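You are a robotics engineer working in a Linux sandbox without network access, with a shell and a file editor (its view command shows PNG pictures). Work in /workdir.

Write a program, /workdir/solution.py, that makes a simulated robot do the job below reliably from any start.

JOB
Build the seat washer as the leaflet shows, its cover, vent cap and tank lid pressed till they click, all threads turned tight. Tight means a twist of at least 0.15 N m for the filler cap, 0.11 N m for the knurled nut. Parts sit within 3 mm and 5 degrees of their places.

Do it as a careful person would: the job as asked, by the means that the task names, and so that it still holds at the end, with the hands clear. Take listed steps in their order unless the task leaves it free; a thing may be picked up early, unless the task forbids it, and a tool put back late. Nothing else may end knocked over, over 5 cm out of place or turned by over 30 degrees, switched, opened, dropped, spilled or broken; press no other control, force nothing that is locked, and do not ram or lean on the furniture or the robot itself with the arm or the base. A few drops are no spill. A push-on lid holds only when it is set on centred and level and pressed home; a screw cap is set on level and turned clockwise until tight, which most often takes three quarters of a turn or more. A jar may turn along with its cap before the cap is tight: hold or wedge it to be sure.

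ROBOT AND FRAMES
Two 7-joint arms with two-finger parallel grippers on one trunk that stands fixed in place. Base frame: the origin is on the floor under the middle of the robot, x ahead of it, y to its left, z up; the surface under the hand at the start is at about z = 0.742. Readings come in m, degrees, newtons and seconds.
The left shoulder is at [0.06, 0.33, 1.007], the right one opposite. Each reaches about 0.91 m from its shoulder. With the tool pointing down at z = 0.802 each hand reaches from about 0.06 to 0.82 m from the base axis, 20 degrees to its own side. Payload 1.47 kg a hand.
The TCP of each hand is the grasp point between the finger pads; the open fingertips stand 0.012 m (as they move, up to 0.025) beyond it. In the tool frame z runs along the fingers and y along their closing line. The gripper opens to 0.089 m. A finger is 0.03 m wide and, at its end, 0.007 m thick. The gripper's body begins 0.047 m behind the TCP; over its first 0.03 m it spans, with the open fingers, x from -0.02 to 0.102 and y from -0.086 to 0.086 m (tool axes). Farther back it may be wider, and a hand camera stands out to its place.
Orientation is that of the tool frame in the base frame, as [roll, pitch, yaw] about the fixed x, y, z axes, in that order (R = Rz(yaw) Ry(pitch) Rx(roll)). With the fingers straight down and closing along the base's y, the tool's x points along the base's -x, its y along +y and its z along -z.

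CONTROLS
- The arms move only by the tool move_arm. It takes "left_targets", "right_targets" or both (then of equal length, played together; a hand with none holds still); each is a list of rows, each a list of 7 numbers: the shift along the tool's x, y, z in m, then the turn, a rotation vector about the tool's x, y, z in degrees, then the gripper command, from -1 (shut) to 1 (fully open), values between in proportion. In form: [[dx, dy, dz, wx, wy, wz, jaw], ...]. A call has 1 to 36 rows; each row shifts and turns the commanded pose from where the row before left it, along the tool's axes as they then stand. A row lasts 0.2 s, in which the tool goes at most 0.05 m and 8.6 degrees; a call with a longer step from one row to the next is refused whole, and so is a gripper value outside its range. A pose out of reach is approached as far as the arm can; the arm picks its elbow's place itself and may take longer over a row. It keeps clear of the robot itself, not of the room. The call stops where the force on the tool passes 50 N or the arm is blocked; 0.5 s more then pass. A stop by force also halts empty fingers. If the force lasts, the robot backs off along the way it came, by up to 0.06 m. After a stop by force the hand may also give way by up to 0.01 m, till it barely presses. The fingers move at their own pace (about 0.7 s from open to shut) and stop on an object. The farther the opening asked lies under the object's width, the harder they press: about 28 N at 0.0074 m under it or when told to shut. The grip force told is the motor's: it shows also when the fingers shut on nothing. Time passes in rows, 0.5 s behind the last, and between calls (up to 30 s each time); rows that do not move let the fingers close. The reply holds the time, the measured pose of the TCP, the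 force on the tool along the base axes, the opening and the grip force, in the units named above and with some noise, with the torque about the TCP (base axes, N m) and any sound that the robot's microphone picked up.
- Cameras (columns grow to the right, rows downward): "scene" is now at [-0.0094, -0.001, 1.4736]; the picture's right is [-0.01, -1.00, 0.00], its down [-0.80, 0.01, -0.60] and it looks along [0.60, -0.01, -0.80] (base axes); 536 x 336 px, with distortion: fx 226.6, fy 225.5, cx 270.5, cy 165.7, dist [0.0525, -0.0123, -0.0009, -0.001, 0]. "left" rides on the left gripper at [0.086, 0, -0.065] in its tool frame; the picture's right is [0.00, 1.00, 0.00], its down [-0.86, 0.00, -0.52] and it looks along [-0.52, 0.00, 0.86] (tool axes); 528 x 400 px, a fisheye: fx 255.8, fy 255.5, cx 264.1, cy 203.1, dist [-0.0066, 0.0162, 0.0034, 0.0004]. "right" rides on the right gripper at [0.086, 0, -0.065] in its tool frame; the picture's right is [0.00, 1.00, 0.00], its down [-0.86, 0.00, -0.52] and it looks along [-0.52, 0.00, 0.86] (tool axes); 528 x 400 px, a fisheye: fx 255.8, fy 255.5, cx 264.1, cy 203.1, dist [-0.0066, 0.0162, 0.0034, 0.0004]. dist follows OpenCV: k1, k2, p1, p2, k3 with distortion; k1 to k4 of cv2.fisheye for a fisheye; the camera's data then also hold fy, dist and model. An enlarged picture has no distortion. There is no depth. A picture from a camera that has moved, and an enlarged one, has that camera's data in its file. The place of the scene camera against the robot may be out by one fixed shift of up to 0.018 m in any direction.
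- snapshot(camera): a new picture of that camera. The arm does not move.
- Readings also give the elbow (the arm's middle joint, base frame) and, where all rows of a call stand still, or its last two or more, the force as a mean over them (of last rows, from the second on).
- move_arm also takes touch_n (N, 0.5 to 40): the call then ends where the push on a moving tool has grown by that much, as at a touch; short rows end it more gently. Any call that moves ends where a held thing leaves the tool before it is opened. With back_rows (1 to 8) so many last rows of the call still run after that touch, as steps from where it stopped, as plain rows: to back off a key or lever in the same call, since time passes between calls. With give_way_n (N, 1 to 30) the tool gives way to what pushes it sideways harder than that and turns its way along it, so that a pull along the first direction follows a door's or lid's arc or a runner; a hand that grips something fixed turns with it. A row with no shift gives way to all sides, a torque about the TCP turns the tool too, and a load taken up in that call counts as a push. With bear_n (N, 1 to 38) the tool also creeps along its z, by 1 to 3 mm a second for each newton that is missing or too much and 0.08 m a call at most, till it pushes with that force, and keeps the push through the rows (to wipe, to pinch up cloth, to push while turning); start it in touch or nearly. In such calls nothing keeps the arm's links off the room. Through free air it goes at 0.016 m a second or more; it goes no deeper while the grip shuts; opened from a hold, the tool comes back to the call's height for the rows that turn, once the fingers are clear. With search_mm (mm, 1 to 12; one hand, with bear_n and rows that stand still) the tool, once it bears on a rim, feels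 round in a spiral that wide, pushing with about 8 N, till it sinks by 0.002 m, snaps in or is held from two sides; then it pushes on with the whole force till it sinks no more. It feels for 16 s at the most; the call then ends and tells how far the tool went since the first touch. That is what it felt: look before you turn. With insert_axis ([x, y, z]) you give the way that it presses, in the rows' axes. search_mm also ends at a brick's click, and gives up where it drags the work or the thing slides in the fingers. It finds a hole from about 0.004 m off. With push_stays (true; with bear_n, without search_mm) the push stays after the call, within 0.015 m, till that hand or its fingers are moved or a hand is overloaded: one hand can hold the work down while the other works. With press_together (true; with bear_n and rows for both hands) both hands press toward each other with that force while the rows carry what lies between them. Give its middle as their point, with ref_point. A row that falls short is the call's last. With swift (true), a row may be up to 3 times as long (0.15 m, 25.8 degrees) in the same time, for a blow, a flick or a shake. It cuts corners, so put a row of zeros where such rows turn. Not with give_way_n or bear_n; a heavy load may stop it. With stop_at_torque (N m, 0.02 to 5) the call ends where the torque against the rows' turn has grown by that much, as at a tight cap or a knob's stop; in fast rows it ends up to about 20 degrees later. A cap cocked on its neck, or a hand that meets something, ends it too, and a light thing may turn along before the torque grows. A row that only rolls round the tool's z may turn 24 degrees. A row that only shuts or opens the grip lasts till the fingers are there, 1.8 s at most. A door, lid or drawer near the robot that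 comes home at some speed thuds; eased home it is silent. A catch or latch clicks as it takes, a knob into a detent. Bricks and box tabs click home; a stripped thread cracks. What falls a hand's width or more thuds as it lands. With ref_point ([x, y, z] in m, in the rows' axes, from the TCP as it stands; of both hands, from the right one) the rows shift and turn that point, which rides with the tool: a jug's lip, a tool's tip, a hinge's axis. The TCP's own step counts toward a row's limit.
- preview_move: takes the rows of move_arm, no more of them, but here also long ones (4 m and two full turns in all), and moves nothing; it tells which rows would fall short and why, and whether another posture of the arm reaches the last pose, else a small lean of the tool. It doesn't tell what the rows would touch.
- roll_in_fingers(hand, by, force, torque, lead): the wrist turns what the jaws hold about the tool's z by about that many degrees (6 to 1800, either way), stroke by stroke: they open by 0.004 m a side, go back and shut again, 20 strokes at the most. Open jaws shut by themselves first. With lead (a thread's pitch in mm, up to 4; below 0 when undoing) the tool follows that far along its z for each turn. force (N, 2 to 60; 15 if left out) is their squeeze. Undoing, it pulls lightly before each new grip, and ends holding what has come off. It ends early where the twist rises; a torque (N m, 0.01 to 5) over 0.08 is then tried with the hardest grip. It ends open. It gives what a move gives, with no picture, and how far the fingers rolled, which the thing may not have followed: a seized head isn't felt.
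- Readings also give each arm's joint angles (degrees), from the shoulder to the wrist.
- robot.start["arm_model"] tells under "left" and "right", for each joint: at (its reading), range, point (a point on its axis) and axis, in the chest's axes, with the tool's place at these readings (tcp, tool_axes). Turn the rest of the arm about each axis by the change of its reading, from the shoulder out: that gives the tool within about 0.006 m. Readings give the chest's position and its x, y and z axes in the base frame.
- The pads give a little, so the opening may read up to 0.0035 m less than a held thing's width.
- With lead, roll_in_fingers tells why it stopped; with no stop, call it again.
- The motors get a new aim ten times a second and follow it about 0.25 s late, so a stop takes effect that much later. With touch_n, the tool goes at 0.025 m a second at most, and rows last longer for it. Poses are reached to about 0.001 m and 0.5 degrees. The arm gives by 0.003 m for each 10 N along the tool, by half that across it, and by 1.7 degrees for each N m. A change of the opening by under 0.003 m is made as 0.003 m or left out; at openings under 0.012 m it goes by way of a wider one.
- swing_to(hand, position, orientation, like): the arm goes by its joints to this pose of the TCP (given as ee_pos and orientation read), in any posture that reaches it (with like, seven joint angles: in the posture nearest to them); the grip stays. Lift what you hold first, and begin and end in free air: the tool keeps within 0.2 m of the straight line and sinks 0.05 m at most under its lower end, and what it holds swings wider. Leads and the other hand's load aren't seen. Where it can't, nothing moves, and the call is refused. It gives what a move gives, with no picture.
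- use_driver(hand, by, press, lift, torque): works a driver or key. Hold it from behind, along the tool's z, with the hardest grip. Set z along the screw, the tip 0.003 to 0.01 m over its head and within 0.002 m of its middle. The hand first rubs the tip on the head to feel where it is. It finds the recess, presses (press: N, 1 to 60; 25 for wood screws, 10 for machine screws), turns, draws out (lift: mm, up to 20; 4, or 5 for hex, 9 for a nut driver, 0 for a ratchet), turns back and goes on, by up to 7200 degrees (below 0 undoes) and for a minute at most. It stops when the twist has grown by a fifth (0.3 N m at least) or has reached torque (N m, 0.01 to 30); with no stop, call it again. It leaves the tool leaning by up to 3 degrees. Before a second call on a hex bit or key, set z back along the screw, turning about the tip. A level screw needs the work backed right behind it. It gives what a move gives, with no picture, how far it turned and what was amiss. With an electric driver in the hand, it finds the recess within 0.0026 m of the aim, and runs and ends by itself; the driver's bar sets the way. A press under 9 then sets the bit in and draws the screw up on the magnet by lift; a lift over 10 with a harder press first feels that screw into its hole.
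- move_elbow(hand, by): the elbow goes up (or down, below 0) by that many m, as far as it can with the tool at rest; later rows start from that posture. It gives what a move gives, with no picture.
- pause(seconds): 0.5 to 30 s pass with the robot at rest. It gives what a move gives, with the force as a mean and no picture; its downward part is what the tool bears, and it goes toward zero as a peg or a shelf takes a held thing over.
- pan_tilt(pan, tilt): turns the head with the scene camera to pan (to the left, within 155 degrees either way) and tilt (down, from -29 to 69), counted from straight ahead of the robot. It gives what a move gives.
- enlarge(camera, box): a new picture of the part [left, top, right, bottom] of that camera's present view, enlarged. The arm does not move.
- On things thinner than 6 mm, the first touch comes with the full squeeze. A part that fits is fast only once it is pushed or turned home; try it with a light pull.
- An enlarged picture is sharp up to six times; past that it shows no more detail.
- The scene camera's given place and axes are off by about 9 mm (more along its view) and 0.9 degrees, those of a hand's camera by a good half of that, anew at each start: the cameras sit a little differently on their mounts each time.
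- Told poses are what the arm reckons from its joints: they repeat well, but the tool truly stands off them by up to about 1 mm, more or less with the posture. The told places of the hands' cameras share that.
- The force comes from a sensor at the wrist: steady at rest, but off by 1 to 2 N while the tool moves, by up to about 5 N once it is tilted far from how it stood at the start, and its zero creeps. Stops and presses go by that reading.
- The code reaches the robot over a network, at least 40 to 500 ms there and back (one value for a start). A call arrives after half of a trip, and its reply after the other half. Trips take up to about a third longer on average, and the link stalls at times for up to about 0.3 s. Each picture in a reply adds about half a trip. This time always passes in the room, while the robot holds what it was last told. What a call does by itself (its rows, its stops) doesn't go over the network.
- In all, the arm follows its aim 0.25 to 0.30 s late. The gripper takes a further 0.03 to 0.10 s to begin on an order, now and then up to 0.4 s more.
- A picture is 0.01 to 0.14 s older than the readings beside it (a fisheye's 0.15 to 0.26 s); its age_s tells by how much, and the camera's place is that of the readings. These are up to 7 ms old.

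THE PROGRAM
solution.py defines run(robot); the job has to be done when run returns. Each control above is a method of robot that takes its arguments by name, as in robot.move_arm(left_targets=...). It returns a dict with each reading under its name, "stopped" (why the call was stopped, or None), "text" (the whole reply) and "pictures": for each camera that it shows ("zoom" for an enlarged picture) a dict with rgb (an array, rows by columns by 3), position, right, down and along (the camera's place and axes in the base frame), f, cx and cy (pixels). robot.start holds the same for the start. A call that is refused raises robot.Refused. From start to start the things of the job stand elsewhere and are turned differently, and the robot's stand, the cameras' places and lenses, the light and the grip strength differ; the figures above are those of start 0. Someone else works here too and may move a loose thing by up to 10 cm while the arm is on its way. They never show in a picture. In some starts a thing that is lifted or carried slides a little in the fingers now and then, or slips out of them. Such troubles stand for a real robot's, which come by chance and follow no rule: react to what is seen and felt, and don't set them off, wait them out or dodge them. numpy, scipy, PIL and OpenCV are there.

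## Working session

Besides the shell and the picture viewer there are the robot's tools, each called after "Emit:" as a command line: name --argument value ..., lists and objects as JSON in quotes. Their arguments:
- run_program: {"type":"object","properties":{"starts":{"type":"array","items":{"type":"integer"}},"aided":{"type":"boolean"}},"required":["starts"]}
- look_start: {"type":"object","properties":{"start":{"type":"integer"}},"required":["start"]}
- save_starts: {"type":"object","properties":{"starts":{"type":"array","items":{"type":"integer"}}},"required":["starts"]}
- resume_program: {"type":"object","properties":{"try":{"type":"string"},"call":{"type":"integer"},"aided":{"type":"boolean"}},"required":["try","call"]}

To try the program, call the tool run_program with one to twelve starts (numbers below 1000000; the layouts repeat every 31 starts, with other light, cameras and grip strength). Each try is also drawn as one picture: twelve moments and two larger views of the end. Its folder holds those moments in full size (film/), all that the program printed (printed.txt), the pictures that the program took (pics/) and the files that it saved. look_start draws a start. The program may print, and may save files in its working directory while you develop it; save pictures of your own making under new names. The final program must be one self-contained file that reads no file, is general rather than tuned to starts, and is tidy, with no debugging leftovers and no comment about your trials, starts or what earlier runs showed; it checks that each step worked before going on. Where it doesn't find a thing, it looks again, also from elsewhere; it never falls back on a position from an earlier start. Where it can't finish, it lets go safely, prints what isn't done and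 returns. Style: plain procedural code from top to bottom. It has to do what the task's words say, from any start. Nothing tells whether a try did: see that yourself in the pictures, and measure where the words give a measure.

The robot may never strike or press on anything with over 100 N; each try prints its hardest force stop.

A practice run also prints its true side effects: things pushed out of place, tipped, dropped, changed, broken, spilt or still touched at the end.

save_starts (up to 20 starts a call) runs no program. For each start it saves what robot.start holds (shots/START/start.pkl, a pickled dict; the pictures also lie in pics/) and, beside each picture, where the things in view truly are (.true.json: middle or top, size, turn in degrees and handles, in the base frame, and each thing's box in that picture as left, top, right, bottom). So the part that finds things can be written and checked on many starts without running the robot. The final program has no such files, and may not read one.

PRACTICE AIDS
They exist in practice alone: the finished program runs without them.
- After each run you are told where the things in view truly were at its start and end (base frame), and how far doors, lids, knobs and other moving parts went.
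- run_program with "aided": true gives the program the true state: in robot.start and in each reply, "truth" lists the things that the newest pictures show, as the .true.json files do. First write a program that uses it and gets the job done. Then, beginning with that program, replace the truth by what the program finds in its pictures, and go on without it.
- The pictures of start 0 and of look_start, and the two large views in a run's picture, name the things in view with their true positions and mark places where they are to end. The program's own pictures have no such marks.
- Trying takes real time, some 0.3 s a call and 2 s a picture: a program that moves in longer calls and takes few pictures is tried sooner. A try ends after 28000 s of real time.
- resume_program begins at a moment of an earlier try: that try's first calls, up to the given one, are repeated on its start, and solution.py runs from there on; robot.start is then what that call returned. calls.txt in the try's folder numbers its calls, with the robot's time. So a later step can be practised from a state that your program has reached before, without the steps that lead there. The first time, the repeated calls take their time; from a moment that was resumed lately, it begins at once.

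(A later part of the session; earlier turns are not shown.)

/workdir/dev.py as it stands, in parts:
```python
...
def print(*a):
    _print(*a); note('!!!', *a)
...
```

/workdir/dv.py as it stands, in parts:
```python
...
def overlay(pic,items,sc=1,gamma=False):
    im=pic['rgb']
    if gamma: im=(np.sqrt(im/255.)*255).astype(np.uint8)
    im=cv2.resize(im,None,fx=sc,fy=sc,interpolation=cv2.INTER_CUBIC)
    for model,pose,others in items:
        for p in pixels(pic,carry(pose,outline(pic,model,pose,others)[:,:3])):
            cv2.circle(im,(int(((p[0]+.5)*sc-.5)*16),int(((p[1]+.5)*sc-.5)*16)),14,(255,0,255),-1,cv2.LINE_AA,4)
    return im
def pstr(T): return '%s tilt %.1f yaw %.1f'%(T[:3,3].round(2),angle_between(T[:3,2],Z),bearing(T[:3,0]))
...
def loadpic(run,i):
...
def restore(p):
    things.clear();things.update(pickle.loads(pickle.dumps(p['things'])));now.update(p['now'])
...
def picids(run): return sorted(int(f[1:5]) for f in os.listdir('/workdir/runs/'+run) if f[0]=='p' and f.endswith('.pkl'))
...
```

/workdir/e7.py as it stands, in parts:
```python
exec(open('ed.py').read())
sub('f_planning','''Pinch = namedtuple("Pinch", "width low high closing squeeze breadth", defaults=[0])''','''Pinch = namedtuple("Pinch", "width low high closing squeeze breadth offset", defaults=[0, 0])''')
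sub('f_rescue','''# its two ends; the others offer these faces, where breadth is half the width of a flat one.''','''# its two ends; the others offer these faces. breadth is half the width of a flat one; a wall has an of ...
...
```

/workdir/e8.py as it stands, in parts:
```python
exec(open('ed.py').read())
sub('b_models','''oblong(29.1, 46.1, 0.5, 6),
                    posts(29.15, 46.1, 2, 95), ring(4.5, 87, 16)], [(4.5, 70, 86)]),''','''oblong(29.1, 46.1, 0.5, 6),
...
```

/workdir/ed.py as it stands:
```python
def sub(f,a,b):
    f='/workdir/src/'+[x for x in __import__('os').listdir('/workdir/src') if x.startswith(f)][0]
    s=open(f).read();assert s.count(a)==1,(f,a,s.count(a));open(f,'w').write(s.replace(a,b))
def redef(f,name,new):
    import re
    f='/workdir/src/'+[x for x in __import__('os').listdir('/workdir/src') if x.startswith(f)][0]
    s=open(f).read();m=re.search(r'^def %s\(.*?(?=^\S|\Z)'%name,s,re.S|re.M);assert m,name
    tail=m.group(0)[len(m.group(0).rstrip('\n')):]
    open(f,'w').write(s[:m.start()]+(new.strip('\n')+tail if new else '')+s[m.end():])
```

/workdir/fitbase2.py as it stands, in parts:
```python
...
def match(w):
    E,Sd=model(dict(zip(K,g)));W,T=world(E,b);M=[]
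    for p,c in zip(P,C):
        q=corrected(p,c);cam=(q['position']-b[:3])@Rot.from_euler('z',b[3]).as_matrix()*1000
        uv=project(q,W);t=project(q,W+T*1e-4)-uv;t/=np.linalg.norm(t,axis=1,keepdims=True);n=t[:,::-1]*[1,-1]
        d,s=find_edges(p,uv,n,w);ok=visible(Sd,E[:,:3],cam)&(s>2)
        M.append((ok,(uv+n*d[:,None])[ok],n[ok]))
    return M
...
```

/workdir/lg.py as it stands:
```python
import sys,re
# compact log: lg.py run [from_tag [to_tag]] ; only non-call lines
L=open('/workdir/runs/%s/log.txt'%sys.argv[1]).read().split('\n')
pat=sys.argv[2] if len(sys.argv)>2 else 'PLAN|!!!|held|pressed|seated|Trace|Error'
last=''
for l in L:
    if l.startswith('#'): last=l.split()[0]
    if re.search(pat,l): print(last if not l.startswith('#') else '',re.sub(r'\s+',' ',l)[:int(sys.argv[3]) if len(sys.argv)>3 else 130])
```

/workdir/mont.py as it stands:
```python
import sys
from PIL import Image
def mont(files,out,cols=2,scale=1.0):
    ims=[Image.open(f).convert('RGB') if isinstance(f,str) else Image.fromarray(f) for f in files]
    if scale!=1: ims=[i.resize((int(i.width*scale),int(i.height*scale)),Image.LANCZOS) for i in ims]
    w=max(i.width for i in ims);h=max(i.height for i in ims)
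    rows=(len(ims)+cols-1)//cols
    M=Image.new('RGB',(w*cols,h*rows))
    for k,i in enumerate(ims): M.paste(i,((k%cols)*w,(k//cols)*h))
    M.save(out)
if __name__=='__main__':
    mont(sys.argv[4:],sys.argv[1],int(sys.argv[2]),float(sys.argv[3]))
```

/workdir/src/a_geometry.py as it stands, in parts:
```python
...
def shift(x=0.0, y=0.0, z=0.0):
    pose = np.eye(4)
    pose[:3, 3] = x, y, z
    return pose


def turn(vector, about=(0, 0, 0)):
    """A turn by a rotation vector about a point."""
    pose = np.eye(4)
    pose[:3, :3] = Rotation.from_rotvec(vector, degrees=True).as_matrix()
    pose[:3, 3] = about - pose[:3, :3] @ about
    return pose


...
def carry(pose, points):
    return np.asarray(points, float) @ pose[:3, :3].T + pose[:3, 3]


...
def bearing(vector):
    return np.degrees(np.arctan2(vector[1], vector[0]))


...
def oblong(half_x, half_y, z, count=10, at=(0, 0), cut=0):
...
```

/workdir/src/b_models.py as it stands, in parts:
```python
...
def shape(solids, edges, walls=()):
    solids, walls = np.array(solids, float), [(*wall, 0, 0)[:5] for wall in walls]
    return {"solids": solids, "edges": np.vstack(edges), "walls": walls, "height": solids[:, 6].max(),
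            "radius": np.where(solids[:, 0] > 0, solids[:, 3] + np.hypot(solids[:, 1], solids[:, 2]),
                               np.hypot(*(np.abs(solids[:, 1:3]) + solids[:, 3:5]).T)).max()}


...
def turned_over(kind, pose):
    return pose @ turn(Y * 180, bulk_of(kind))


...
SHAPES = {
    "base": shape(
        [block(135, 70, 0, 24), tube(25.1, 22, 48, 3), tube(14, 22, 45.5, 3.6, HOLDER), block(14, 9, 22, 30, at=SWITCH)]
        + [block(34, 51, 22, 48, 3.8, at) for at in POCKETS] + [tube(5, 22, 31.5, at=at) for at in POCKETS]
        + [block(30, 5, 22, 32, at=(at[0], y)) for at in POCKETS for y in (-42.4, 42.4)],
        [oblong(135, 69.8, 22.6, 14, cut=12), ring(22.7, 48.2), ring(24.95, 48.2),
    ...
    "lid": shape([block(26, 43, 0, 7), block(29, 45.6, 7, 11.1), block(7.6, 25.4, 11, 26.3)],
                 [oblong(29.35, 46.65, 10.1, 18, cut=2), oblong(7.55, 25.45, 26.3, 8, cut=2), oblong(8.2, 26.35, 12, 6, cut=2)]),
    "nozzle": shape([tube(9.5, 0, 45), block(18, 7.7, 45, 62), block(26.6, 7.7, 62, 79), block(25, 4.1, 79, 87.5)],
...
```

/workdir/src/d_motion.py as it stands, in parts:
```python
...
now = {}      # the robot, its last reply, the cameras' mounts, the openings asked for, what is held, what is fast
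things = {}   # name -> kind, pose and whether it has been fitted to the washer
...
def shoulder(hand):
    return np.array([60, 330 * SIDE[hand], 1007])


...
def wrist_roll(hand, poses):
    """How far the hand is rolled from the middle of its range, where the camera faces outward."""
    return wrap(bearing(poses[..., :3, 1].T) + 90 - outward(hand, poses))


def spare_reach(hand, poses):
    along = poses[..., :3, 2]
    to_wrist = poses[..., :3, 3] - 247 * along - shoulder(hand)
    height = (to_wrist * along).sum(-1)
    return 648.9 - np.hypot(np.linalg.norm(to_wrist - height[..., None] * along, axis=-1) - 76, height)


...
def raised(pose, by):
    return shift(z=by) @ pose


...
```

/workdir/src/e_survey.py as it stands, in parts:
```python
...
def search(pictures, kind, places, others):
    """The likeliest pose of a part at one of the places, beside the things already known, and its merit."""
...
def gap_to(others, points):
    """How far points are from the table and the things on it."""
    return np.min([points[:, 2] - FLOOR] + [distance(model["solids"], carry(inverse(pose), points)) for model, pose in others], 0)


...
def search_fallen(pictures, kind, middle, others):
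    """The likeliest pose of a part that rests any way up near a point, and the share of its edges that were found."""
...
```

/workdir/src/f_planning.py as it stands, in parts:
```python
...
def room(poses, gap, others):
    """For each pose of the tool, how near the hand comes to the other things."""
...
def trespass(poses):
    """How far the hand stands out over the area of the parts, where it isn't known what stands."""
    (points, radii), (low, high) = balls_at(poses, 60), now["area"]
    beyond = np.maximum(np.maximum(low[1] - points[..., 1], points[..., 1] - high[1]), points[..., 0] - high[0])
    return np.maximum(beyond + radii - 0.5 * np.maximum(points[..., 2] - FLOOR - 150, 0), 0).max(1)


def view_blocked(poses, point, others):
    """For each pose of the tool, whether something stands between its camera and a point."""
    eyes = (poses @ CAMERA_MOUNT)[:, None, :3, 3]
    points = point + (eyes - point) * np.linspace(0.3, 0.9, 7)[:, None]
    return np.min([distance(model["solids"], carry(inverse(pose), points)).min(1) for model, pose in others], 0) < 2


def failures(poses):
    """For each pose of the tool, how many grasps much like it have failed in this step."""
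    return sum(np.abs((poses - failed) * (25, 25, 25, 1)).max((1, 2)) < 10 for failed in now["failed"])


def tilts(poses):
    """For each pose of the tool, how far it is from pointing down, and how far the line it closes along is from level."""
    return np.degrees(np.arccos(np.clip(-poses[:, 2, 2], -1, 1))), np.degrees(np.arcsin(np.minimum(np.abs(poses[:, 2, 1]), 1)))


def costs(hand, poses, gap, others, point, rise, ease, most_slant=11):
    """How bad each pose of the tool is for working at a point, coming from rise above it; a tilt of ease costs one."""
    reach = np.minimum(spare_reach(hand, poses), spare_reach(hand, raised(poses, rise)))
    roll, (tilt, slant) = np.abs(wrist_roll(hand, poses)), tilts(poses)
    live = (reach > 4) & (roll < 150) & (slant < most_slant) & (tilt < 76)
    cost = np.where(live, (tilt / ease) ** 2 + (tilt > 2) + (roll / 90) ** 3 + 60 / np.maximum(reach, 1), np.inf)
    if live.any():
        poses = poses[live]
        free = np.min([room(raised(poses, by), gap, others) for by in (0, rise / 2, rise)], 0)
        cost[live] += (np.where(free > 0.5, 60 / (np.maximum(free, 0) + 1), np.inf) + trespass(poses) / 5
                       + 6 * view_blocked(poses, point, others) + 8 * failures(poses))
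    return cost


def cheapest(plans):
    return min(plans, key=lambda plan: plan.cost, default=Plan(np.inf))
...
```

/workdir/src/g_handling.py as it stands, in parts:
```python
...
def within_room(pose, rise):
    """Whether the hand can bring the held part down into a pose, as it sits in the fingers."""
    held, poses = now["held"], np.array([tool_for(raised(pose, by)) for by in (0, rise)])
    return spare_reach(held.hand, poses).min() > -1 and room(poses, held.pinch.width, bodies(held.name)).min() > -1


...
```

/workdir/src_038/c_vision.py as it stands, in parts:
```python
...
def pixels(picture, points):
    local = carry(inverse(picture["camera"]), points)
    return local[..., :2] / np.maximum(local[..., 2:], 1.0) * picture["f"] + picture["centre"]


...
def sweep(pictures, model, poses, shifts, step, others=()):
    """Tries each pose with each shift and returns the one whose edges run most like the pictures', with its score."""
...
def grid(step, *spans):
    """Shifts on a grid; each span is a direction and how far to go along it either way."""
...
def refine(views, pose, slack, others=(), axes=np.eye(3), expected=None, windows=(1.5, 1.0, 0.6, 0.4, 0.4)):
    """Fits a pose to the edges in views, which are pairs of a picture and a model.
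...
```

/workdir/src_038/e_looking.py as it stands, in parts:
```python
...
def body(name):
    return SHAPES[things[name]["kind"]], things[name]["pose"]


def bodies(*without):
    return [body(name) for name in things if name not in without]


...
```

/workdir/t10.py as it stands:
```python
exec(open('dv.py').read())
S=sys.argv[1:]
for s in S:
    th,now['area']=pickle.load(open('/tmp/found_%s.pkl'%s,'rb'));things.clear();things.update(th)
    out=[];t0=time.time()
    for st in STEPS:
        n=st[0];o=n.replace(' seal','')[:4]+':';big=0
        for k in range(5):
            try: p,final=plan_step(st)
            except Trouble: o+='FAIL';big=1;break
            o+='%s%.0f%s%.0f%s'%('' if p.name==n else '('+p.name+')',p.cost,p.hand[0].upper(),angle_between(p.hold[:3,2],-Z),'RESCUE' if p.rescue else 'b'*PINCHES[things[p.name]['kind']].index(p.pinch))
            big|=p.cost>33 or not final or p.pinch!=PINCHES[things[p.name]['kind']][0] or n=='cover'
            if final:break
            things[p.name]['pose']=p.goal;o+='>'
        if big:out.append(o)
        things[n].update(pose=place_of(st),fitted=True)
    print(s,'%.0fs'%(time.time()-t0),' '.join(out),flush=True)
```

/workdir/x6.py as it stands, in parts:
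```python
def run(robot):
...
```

```bash
cd /workdir; cat > seg.py <<'E'
import re,sys
def seg(run,name):
    L=open('/workdir/runs/%s/log.txt'%run).read().split('\n')
    a=[i for i,l in enumerate(L) if 'checkpoint drop_'+name in l][0];b=[i for i,l in enumerate(L) if l.startswith('RESULT') and i>a][0]
    return L[a:b]
def show(run,name,pat,n=30,w=190):
    print('-----',run,name);L=seg(run,name);k=0;last=''
    for i,l in enumerate(L):
        if l.startswith('#'): last=l.split()[0]
        if re.search(pat,l):
            if l.startswith('!!!') and L[i-1].startswith('#'): print('   ',re.sub(r'J\[.*?\]','',L[i-1])[:w])
            print(last,re.sub(r' +',' ',l)[:w]);k+=1
            if k>=n: break
if __name__=='__main__':
    for a in sys.argv[3:]:
        s,name,n=a.split(':');show(sys.argv[1]+'_start'+s,name,sys.argv[2] or 'PLAN|!!!|sought|sight |held ',int(n))
E
python3 seg.py 040 '' 8:float:8 9:lid:14 6:nozzle:5 5:clean:5 1:float:6 3:nozzle:6 4:vent:12
```

```text
----- 040_start8 float
#92  sought float [ 762.2 -151.96 742. ] tilt 0.0 yaw 102.9
#92 PLAN float RELAY 24 right pinch 29.8 back 0 tilt 8 from [ 762. -152. 742.] roll 132 to [ 408. -124. 742.] roll -1
#98  sight float 0.76 d[ 2.65 0.03 -3.38] r[-0.16 -0.3 0.01] [ 764.85 -151.92 738.62] tilt 0.3 yaw 102.9
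    #99 222s move_ R 9 {'touch_n': 5} [765.2, -151.8, 784.7] F [-1.5, 0.1, 1.0] Tz 0.01 g 43.5 0.0  stopped in row 5 (right hand): TOUCH 
#99 !!! float the fingers met something
#100 PLAN float RELAY 25 right pinch 29.8 back 0 tilt 8 from [ 765. -152. 739.] roll 46 to [ 408. -124. 742.] roll -17
#106  sight float 0.79 d[-1.13 -0.48 -0.35] r[-0.17 0.26 -0.35] [ 763.72 -152.4 738.28] tilt 0.3 yaw 102.5
    #107 238s move_ R 8 {'touch_n': 5} [763.7, -152.1, 780.2] F [-0.9, 1.3, 0.8] Tz 0.0 g 43.5 0.1  stopped in row 5 (right hand): TOUCH 
#107 !!! float the fingers met something
#108 PLAN float RELAY 28 right pinch 29.8 back 0 tilt 8 from [ 764. -152. 738.] roll -135 to [ 408. -124. 742.] roll -1
----- 040_start9 lid
#224  sought lid [ 787.07 -189.71 785.2 ] tilt 97.9 yaw -71.5
#224 !!! lid no hand can get at it
#287  sought lid [ 740.55 -204.99 828.24] tilt 1.1 yaw -0.2
#287 PLAN lid final 21 right pinch 16.3 back 0 tilt 0 from [ 741. -205. 828.] roll 79 to [ 741. -205. 832.] roll 79
#293  sight lid 0 d[0. 0. 0.] r[ 0. -0. -0.] [ 740.55 -204.99 828.24] tilt 1.1 yaw -0.2
    #299 885s move_ R 3  [736.2, -203.4, 871.0] F [-0.7, 0.5, 0.4] Tz 0.0 g 24.4 0.1   
#299 !!! lid the fingers missed it
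#300 PLAN lid final 20 right pinch 16.3 back 0 tilt 0 from [ 736. -203. 832.] roll -99 to [ 741. -205. 832.] roll -101
#303 !!! lid something has been moved
#303 PLAN lid final 31 right pinch 52.4 back 0 tilt 12 from [ 651. -245. 742.] roll 7 to [ 741. -205. 832.] roll -11
#309  sight lid 0.84 d[-1.74 0.19 -0.1 ] r[ 0.23 -0.69 -0.23] [ 649.14 -244.46 741.9 ] tilt 0.7 yaw 14.8
#315  held lid 0.98 d[ 1.74 0.11 -0.63] r[-0.21 -2.12 -0.14]
----- 040_start6 nozzle
#206  sought nozzle [811.46 -74.61 751.77] tilt 81.0 yaw -64.6
#206 PLAN nozzle RELAY 50 left pinch 19.2 back 30 tilt 45 from [811. -75. 752.] roll -123 to [ 591. -137. 741.] roll 22
#213  sight nozzle 0.72 d[ 2.33 0.1 -0.35] r[ 0.16 0.12 -0.11] [813.79 -74.52 751.42] tilt 80.9 yaw -64.7
    #214 491s move_ L 15 {'touch_n': 5} [780.5, -75.8, 783.2] F [0.2, 1.7, 3.3] Tz -0.08 g 26.8 0.1  stopped in row 14 (left hand): TOUCH 
#214 !!! nozzle the fingers met something
#215 PLAN nozzle RELAY 65 right pinch 19.2 back 30 tilt 60 from [814. -75. 751.] roll 2 to [613. -99. 773.] roll 32
----- 040_start5 clean
#111  sought clean [625.58 105.06 789.9 ] tilt 86.3 yaw 176.0
#111 PLAN clean RELAY 34 left pinch 58.6 back 0 tilt 60 from [626. 105. 790.] roll -90 to [639. 104. 741.] roll -84
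#117  sight clean 0.56 d[-1.59 1.42 -0.14] r[-0.19 0.05 -0.2 ] [623.99 106.47 789.76] tilt 86.5 yaw 175.9
    #123 330s move_ L 3  [620.4, 178.6, 846.0] F [0.1, 0.1, 0.1] Tz -0.03 g 69.5 0.0   
#123 !!! clean the fingers missed it
#124 PLAN clean RELAY 39 left pinch 58.6 back 0 tilt 75 from [630. 105. 793.] roll 99 to [ 564. -316. 741.] roll 61
----- 040_start1 float
#60  sought float [523.51 7.77 757.01] tilt 90.1 yaw -165.2
#60 PLAN float RELAY 20 left pinch 29.8 back 0 tilt 120 from [524. 8. 757.] roll 25 to [469. 18. 769.] roll -2
#66  sight float 0.85 d[-0.96 -0.08 -1.5 ] r[-0.02 -0.09 -0.09] [522.55 7.69 755.51] tilt 90.0 yaw -134.7
#70 #70 162s move_ L 11 [503.8, 8.4, 853.6] F [-0.3, -0.1, -0.1] Tz 0.01 g 23.6 0.1 J[21, 18, 16, 117, -10, 38, 18] stopped in row 6 (left hand): the held thing left the tool 
    #70 162s move_ L 11  [503.8, 8.4, 853.6] F [-0.3, -0.1, -0.1] Tz 0.01 g 23.6 0.1  stopped in row 6 (left hand): the held thing left the tool 
#70 !!! float it slipped out of the fingers
#90  sought float [447.56 -15.91 743.63] tilt 10.8 yaw 154.8
----- 040_start3 nozzle
#922  sought nozzle [ 612.8 -274.43 762.69] tilt 99.4 yaw 58.1
#922 PLAN nozzle RELAY 61 right pinch 19.2 back 0 tilt 120 from [ 613. -274. 763.] roll -40 to [547. 46. 756.] roll 94
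#928  sight nozzle 0.61 d[ 0.85 0.28 -1.09] r[ 0.06 0.07 -0.19] [ 613.65 -274.16 761.6 ] tilt 99.5 yaw 57.9
#932 #932 2376s move_ R 24 [558.3, 22.1, 909.2] F [0.5, 0.6, -0.6] Tz 0.02 g 10.4 0.2 J[3, 42, 32, 76, 11, 75, -79] stopped in row 21 (right hand): the held thing left the tool {'heard': 'thud'}
    #932 2376s move_ R 24  [558.3, 22.1, 909.2] F [0.5, 0.6, -0.6] Tz 0.02 g 10.4 0.2  stopped in row 21 (right hand): the held thing left the tool {'heard': 'thud'}
#932 !!! nozzle it slipped out of the fingers
#952  sought nozzle [556.54 -18.49 753.79] tilt 91.7 yaw -168.1
----- 040_start4 vent
#222  sought vent [ 532.69 -168.41 771.66] tilt 90.6 yaw -155.0
#222 PLAN vent RELAY 25 right pinch 58.4 back 0 tilt 75 from [ 533. -168. 772.] roll 5 to [ 475. -272. 769.] roll 15
#228  sight vent 0 d[0. 0. 0.] r[-0. -0. -0.] [ 532.69 -168.41 771.66] tilt 90.6 yaw -155.0
#228 !!! vent it isn't where it was
#247  sought vent [ 553.48 -158.65 771.38] tilt 89.0 yaw -155.1
#247 PLAN vent RELAY 31 right pinch 58.4 back 0 tilt 90 from [ 553. -159. 771.] roll 5 to [507. 127. 769.] roll 79
#253  sight vent 0.8 d[-0. 0.02 0.39] r[ 0.03 -0.05 0.7 ] [ 553.47 -158.63 771.77] tilt 89.1 yaw -154.4
#260  held vent 0.81 d[0.45 0.1 0.05] r[0. 1.25 0.31]
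#293  sought vent [497.71 134.54 742. ] tilt 0.0 yaw 154.3
#293 PLAN vent final 72 right pinch 58.4 back 0 tilt 36 from [498. 135. 742.] roll 79 to [ 427. -165. 771.] roll -25
#300  sight vent 0.93 d[-0.73 1.57 0.58] r[-0.02 -0.06 -0. ] [496.98 136.11 742.58] tilt 0.1 yaw 154.3
#306  held vent 0.77 d[-0.63 0.01 0.17] r[ 0.07 -0.76 -0.2 ]
```

```bash
cd /workdir; cat sp.py; python3 - <<'E'
exec(open('dv.py').read())
ims=[]
def add(run,i,names=None):
    ids=picids(run);i=max(k for k in ids if k<=i)
    p=loadpic(run,i);restore(p)
    for n,T in p['marks']: things[n]['pose']=T
    im=np.ascontiguousarray(overlay(p,[(*body(n),bodies(n)) for n in (names or dict(p['marks']))],1,True)[::-1,::-1])
    cv2.putText(im,'%s %d'%(run[9:],i),(5,30),0,1,(255,255,0),2);ims.append(im)
add('040_start8',98);add('040_start9',206,['lid']);add('040_start9',224,['lid']);add('040_start9',309)
add('040_start6',213);add('040_start5',117);add('040_start7',113);add('040_start2',79)
mont(ims,'v.png',4,0.7)
E
python3 lg.py 040_start9 'fallen|SEEK|search' 150 | sed -n 18,60p
```

```text
exec(open('/workdir/dv.py').read())
a=sys.argv
ids=[int(x) for x in a[2].split(',')]
showpics(a[1],ids,cols=int(a[3]) if len(a)>3 else min(3,len(ids)),sc=float(a[4]) if len(a)>4 else 1,dots=not(len(a)>5))
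#28  search nozzle 6 0.68 [ 808. -128.13 742. ] tilt 0.0 yaw 113.0
#41 SEEK float
#59  fallen float [456. -37. 764.] 0.92 [448.76 -34.24 756.96] tilt 90.4 yaw 157.9
#76 SEEK float
#95  fallen float [535. 253. 752.] 0.83 [526.59 252.28 755.11] tilt 87.8 yaw -65.3
#111 SEEK float
#130  fallen float [484. 293. 752.] 0.98 [484.16 292.68 741.82] tilt 0.5 yaw 51.4
#161 SEEK lid
#179  fallen lid [ 654. -246. 780.] 0.00 
#188  fallen lid [ 748. -186. 816.] 0.52 [ 740.51 -204.91 828.6 ] tilt 0.3 yaw -0.3
#197  fallen lid [ 651. -242. 755.] 0.00 
#206  fallen lid [ 740. -241. 816.] 0.45 [ 741. -204.25 822.22] tilt 10.9 yaw 1.3
#215  fallen lid [ 769. -116. 791.] 0.61 [ 787.07 -189.71 786.92] tilt 97.9 yaw -71.5
#224  fallen lid [ 691. -297. 845.] 0.00 
#224 SEEK lid
#242  fallen lid [ 662. -240. 793.] 0.00 
#251  fallen lid [ 744. -202. 806.] 0.50 [ 740.77 -205.11 828.13] tilt 0.5 yaw 180.0
#260  fallen lid [ 774. -190. 783.] 0.56 [ 740.55 -204.99 828.24] tilt 1.1 yaw -0.2
#269  fallen lid [ 806. -126. 793.] 0.40 [ 791.27 -194.5 778.57] tilt 106.7 yaw 35.6
#278  fallen lid [ 756. -276. 769.] 0.00 
#287  fallen lid [ 649. -300. 761.] 0.00 
#303  search lid 1 0.67 [ 650.88 -244.65 742. ] tilt 0.0 yaw 15.0
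#306  search cover 1 0.30 [476.11 -19.32 770.9 ] tilt 90.0 yaw -0.0
#334 SEEK cap
#352  fallen cap [628. 283. 780.] 0.73 [621.06 272.2 764.07] tilt 90.0 yaw -27.1
#369 SEEK cap
#388  fallen cap [496. 164. 757.] 0.91 [495.37 162.88 742.47] tilt 0.4 yaw 51.4
#419 SEEK foam
#437  fallen foam [585. -98. 757.] 0.85 [585.51 -98.69 742.89] tilt 0.6 yaw -102.9
#437 SEEK foam
#455  fallen foam [585. -98. 757.] 0.96 [585.5 -98.24 742.68] tilt 0.8 yaw -154.3
```

View /workdir/v.png

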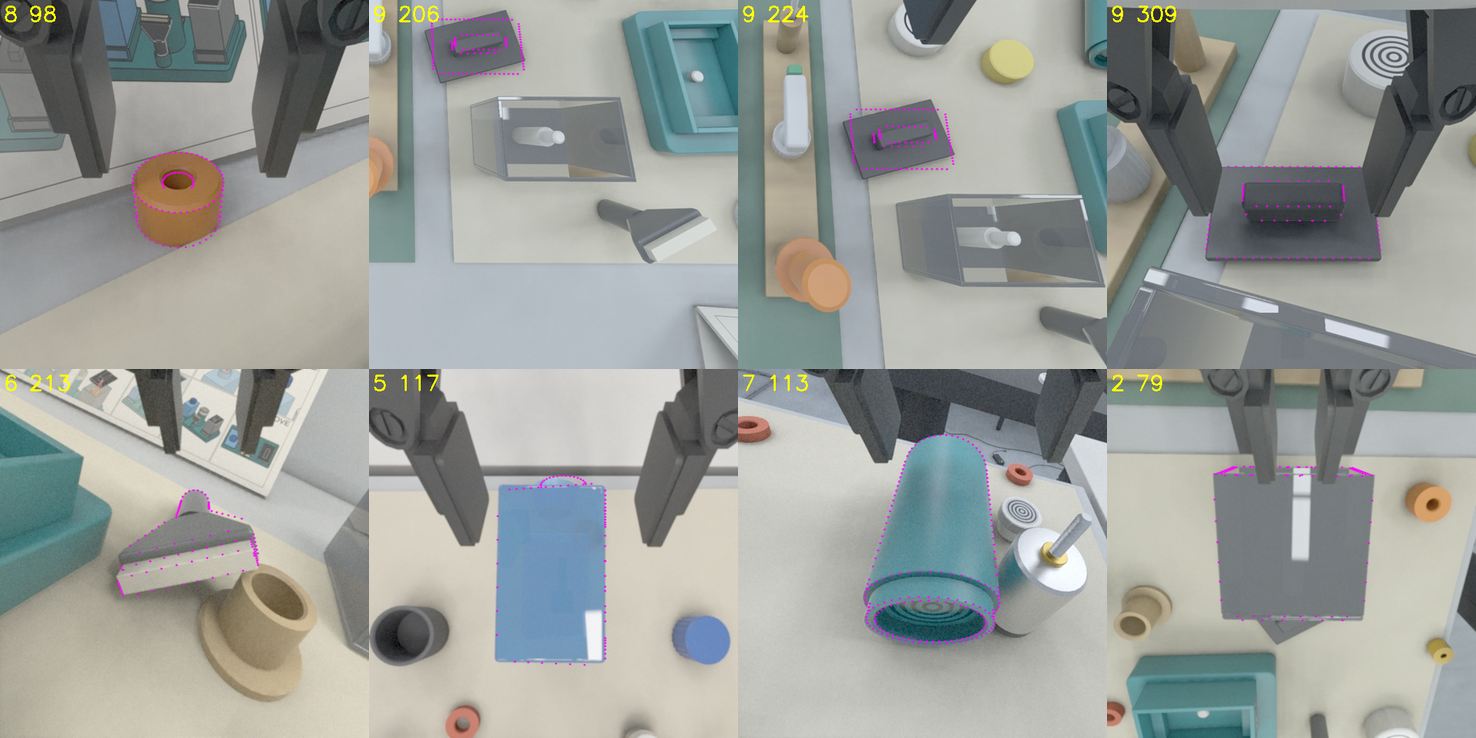

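```bash
cd /workdir; cat > t54.py <<'E'
exec(open('dv.py').read())
run='040_start9';ids=[i for i in picids(run) if 188<i<=197];print(ids)
P=[loadpic(run,i) for i in ids];restore(P[-1])
for n in things: print(n,pstr(things[n]['pose']))
pose=shift(650,-245,742)@turn(Z*15)
print(sorted((round(gap_to([body(n)],carry(pose,SHAPES['lid']['edges'][:,:3])+0).min()),n) for n in things if n!='lid')[:3])
f=refine([(p,SHAPES['lid']) for p in P],pose,(4,4,4,8,8,8),bodies('lid'),windows=(3,2,1.5,1,.7));print(pstr(f[0]),f[1:])
print(gap_to(bodies('lid'),carry(f[0],SHAPES['lid']['edges'][:,:3])).min())
_e=either_way
def either_way(*a):
    r=_e(*a);print('  ',pstr(r[0]),round(r[1],2),r[2],round(gap_to(a[3],carry(r[0],SHAPES['lid']['edges'][:,:3])).min(),1));return r
print(search_fallen(P,'lid',np.array([651,-242,755.]),bodies('lid')))
E
python3 t54.py
```

```text
[191, 194, 197]
base [681.96  57.6  742.  ] tilt 0.0 yaw -87.6
clean [676.46 327.8  742.  ] tilt 0.0 yaw 97.5
cover [472.38   1.36 770.9 ] tilt 90.0 yaw -12.2
waste [ 740.56 -205.03  742.  ] tilt 0.0 yaw -0.2
lid [ 651.24 -241.99  742.  ] tilt 0.0 yaw 0.0
boot [491.61  83.65 742.  ] tilt 0.0 yaw -0.0
cap [656.24 247.24 742.  ] tilt 0.0 yaw -0.1
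foam [ 570.45 -123.25  742.  ] tilt 0.0 yaw -0.0
float [485.57 293.79 742.  ] tilt 0.0 yaw 51.4
first seal [760.81 332.64 742.  ] tilt 0.0 yaw 0.0
second seal [469.07 213.84 742.  ] tilt 0.0 yaw 0.0
vent [ 531.67 -208.79  742.  ] tilt 0.0 yaw 0.0
impeller [817.06  12.63 742.  ] tilt 0.0 yaw -0.0
motor [587.51 342.78 742.  ] tilt 0.0 yaw -0.0
strainer [793.55 203.03 742.  ] tilt 0.0 yaw 0.0
stand [ 745.97 -133.89  742.  ] tilt 0.0 yaw -0.1
nut [571.07 177.23 742.  ] tilt 0.0 yaw -0.0
nozzle [ 808.   -128.13  742.  ] tilt 0.0 yaw 113.0
[(10, 'base'), (10, 'boot'), (10, 'cap')]
[ 651.41 -244.85  742.82] tilt 0.5 yaw 14.9 (np.float64(0.7655367231638418), 354)
10.647440415115284
   [ 651.39 -244.85  742.83] tilt 0.3 yaw -165.1 0.77 354 10.7
   [ 651.41 -244.86  742.81] tilt 0.5 yaw 14.9 0.77 354 10.6
   [ 651.41 -244.86  742.81] tilt 0.4 yaw 14.9 0.77 354 10.6
   [ 651.39 -244.85  742.82] tilt 0.3 yaw -165.1 0.77 354 10.7
   [ 651.4  -244.86  742.81] tilt 0.4 yaw -165.1 0.77 354 10.7
   [ 651.4  -244.85  742.82] tilt 0.4 yaw -165.1 0.76 354 10.7
   [ 651.41 -244.85  742.81] tilt 0.5 yaw 14.9 0.77 354 10.6
   [ 651.4  -244.85  742.82] tilt 0.4 yaw 14.9 0.76 354 10.7
   [ 651.4  -244.85  742.83] tilt 0.4 yaw -165.1 0.76 354 10.7
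   [ 651.4  -244.85  742.81] tilt 0.4 yaw 14.9 0.77 354 10.7
(0, None)
```

```bash
cd /workdir; cat > t55.py <<'E'
exec(open('dv.py').read())
import re
ims=[];m=SHAPES['lid'];m2=dict(m,edges=np.vstack([oblong(26,43,0,6),oblong(29.35,46.65,7,6)]))
for run in ('038_start42','038_start43','038_start45','038_start94','040_start10'):
    L=open('runs/%s/log.txt'%run).read().split('\n');last=None;got=[]
    for l in L:
        k=re.match(r'#(\d+) picture',l)
        if k: last=int(k.group(1))
        if l.startswith('   held lid') or l.startswith('   sight lid'): got.append(last)
    for i in got[:2]:
        p=loadpic(run,i);restore(p);pose=[T for n,T in p['marks'] if n=='lid'][-1]
        im=overlay(p,[(m2,pose,[])],2,True);c=(pixels(p,carry(pose,Z*5))*2).astype(int);x,y=np.clip(c-350,0,np.array(im.shape[1::-1])-700)
        ims.append(im[y:y+700,x:x+700][::-1,::-1])
mont(ims[:8],'v.png',4,0.55)
E
python3 t55.py
```

```text
(no output)
```

View /workdir/v.png

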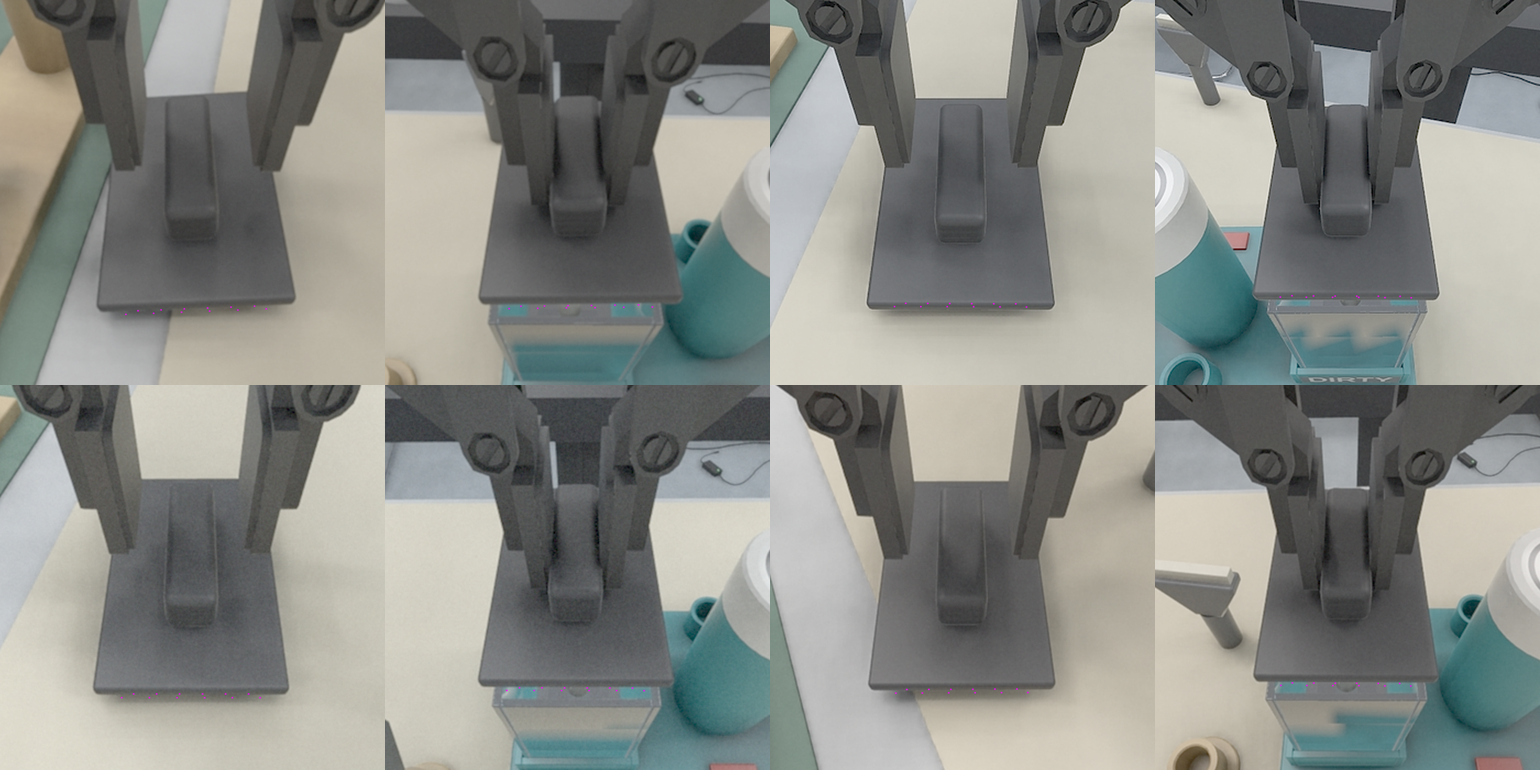

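```bash
cd /workdir; cat > e10.py <<'E'
exec(open('ed.py').read())
sub('b_models','''oblong(8.2, 26.35, 12, 6, cut=2)]),''','''oblong(8.2, 26.35, 12, 6, cut=2),
                  oblong(26, 43, 0, 3)]),''')
redef('d_motion','outward','''
def to_wrist(hand, poses):
    return poses[..., :3, 3] - 247 * poses[..., :3, 2] - shoulder(hand)


def outward(hand, poses):
    """The bearing of the wrist from the shoulder."""
    return bearing(to_wrist(hand, poses).T)
''')
redef('d_motion','spare_reach','''
def spare_reach(hand, poses):
    along, wrist = poses[..., :3, 2], to_wrist(hand, poses)
    height = (wrist * along).sum(-1)
    return 648.9 - np.hypot(np.linalg.norm(wrist - height[..., None] * along, axis=-1) - 76, height)
''')
redef('f_planning','costs','''
def costs(hand, poses, gap, others, point, rise, ease, most_slant=11):
    """How bad each pose of the tool is for working at a point, coming from rise above it; a tilt of ease costs one."""
    reach = np.minimum(spare_reach(hand, poses), spare_reach(hand, raised(poses, rise)))
    cramped = np.maximum(260 - np.linalg.norm(to_wrist(hand, poses)[:, :2], axis=1), 0)
    roll, (tilt, slant) = np.abs(wrist_roll(hand, poses)), tilts(poses)
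    live = (reach > 4) & (cramped < 90) & (roll < 150) & (slant < most_slant) & (tilt < 76)
    cost = np.where(live, (tilt / ease) ** 2 + (tilt > 2) + (roll / 90) ** 3 + 60 / np.maximum(reach, 1) + cramped / 6, np.inf)
    if live.any():
        poses = poses[live]
        free = np.min([room(raised(poses, by), gap, others) for by in (0, rise / 2, rise)], 0)
        cost[live] += (np.where(free > 0.5, 60 / (np.maximum(free, 0) + 1), np.inf) + 8 * failures(poses)
                       + trespass(poses) / (2 if now["failed"] else 5) + 6 * view_blocked(poses, point, others))
    return cost
''')
E
python3 e10.py; cat > t56.py <<'E'
exec(open('dv.py').read())
import re
# lid: effect of the foot edges on normal fits; strainer: flipped fit at close range
m=SHAPES['lid'];old=dict(m,edges=m['edges'][:-12])
for run in ('038_start42','038_start43','038_start45','038_start94','038_start97','038_start65'):
    last=None;got=[]
    for l in open('runs/%s/log.txt'%run):
        k=re.match(r'#(\d+) picture',l)
        if k: last=int(k.group(1))
        if l.startswith('   held lid') or l.startswith('   sight lid'): got.append(last)
    o=[]
    for i in got[:3]:
        p=loadpic(run,i);restore(p);pose=[T for n,T in p['marks'] if n=='lid'][-1]
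        a,b=[refine([(p,x)],pose,(1,1,.7,.5,.5,2),bodies('lid')) for x in (old,m)]
        o.append('%.2f>%.2f %.2f'%(a[1],b[1],np.linalg.norm((a[0]-b[0])[:3,3])))
    print(run,o)
run='040_start8';last=None
for l in open('runs/%s/log.txt'%run):
    k=re.match(r'#(\d+) picture',l)
    if k: last=int(k.group(1))
    if l.startswith('   sight strainer 0 '):
        p=loadpic(run,last);restore(p);pose=things['strainer']['pose']
        for q in (pose,turned_over('strainer',pose)):
            _,q=sweep([p],SHAPES['strainer'],[q],grid(1,(X,8),(Y,8)),1,bodies('strainer'))
            f=refine([(p,SHAPES['strainer'])],q,(4,4,2,8,8,8),bodies('strainer'),windows=(3,2,1.5,1,.6));print(last,pstr(f[0]),f[1:])
E
python3 t56.py; export OMP_NUM_THREADS=1; L=$(ls /tmp/found_* | sed 's/.*found_//; s/.pkl//'); python3 t10.py $(echo "$L" | head -20) > /tmp/t10a.txt 2>&1 & python3 t10.py $(echo "$L" | tail -21) > /tmp/t10b.txt 2>&1; wait; cat /tmp/t10a.txt /tmp/t10b.txt | sed 's/ [0-9]*s / /' > /tmp/n.txt; sed 's/ [0-9]*s / /' /tmp/t10.txt | diff - /tmp/n.txt
```

```text
038_start42 ['0.80>0.79 0.04', '0.81>0.77 0.01', '0.87>0.87 0.00']
038_start43 ['0.92>0.92 0.03', '0.90>0.87 0.00', '0.94>0.94 0.00']
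038_start45 ['0.86>0.85 0.00', '0.81>0.77 0.09', '0.79>0.79 0.00']
038_start94 ['0.91>0.91 0.01', '0.88>0.86 0.17', '0.95>0.95 0.00']
038_start97 ['0.91>0.91 0.01', '0.92>0.89 0.00', '0.88>0.88 0.00']
038_start65 ['0.94>0.93 0.01', '0.83>0.84 0.04', '0.82>0.82 0.00']
232 [ 356.49 -318.67  763.72] tilt 108.9 yaw 179.9 (np.float64(0.4759036144578313), 166)
232 [ 376.2  -321.78  758.27] tilt 71.0 yaw -0.1 (np.float64(0.32051282051282054), 78)
302 [ 356.47 -318.83  763.62] tilt 108.8 yaw -179.8 (np.float64(0.5), 166)
302 [ 378.23 -321.84  759.56] tilt 69.0 yaw 0.6 (np.float64(0.32051282051282054), 78)
7c7
< 026_start4 firs:27L16>27L0 cove:17R45 clea:13L0b
---
> 026_start4 firs:27L16>27L0 cove:18R60 clea:13L0b
15c15
< 034_start4 firs:27L16>27L0 cove:17R45 clea:13L0b
---
> 034_start4 firs:27L16>27L0 cove:18R60 clea:13L0b
36c36
< 036_start66 seco:27L16>27R0 cove:17R45 clea:13L0b
---
> 036_start66 seco:27L16>27R0 cove:18R60 clea:13L0b
```

```bash
cd /workdir; python3 lg.py 040_start8 'fallen strainer|sought strainer' 150; python3 - <<'E'
exec(open('dv.py').read())
ims=[];run='040_start8';ids=picids(run)
pose=loadpic(run,232)['things']['strainer']['pose']
for i in [k for k in ids if k<=232][-5:]+[k for k in ids if k<=365][-3:]:
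    p=loadpic(run,i)
    im=np.ascontiguousarray(overlay(p,[(SHAPES['strainer'],pose,[])],1,True)[::-1,::-1]);cv2.putText(im,'%d'%i,(5,30),0,1,(255,255,0),2);ims.append(im)
mont(ims,'v.png',4,0.7)
E
```

```text
#191  fallen strainer [486. -55. 752.] 0.69 [485.67 -55.79 763.87] tilt 179.0 yaw -179.9
#191  sought strainer [485.67 -55.79 765.39] tilt 179.0 yaw -179.9
#226  fallen strainer [ 383. -318. 752.] 0.66 [ 355.61 -319.09 765.56] tilt 109.5 yaw 180.0
#226  sought strainer [ 355.61 -319.09 764.08] tilt 109.5 yaw 180.0
#251  fallen strainer [ 382. -318. 752.] 0.62 [ 355.65 -318.78 765.6 ] tilt 109.8 yaw -179.1
#260  fallen strainer [ 348. -208. 752.] 0.57 [ 367.37 -185.76 756.79] tilt 73.9 yaw -172.7
#269  fallen strainer [ 366. -319. 760.] 0.63 [ 355.67 -318.64 764.51] tilt 109.4 yaw -179.7
#278  fallen strainer [ 348. -181. 752.] 0.56 [ 364.32 -153.05 747.36] tilt 73.1 yaw -172.9
#287  fallen strainer [ 348. -253. 752.] 0.50 [ 329.58 -225.68 763.63] tilt 107.7 yaw -180.0
#296  fallen strainer [ 346. -295. 752.] 0.61 [ 365.05 -309.8 749.16] tilt 73.2 yaw -172.9
#296  sought strainer [ 355.67 -318.64 764.04] tilt 109.4 yaw -179.7
#321  fallen strainer [ 382. -318. 752.] 0.60 [ 392.98 -316.97 754.36] tilt 77.5 yaw -171.2
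#330  fallen strainer [ 348. -198. 752.] 0.00 
#339  fallen strainer [ 367. -318. 760.] 0.61 [ 356.05 -318.69 766.09] tilt 109.1 yaw 165.5
#348  fallen strainer [ 348. -242. 752.] 0.58 [ 363.96 -259.18 745.98] tilt 73.4 yaw 172.8
#357  fallen strainer [ 347. -283. 752.] 0.64 [ 366.71 -307.98 754.77] tilt 74.0 yaw -172.6
#366  fallen strainer [ 345. -329. 752.] 0.64 [ 366.73 -313.55 754.76] tilt 73.9 yaw -172.6
#366  sought strainer [ 366.71 -307.98 752.75] tilt 74.0 yaw -172.6
```

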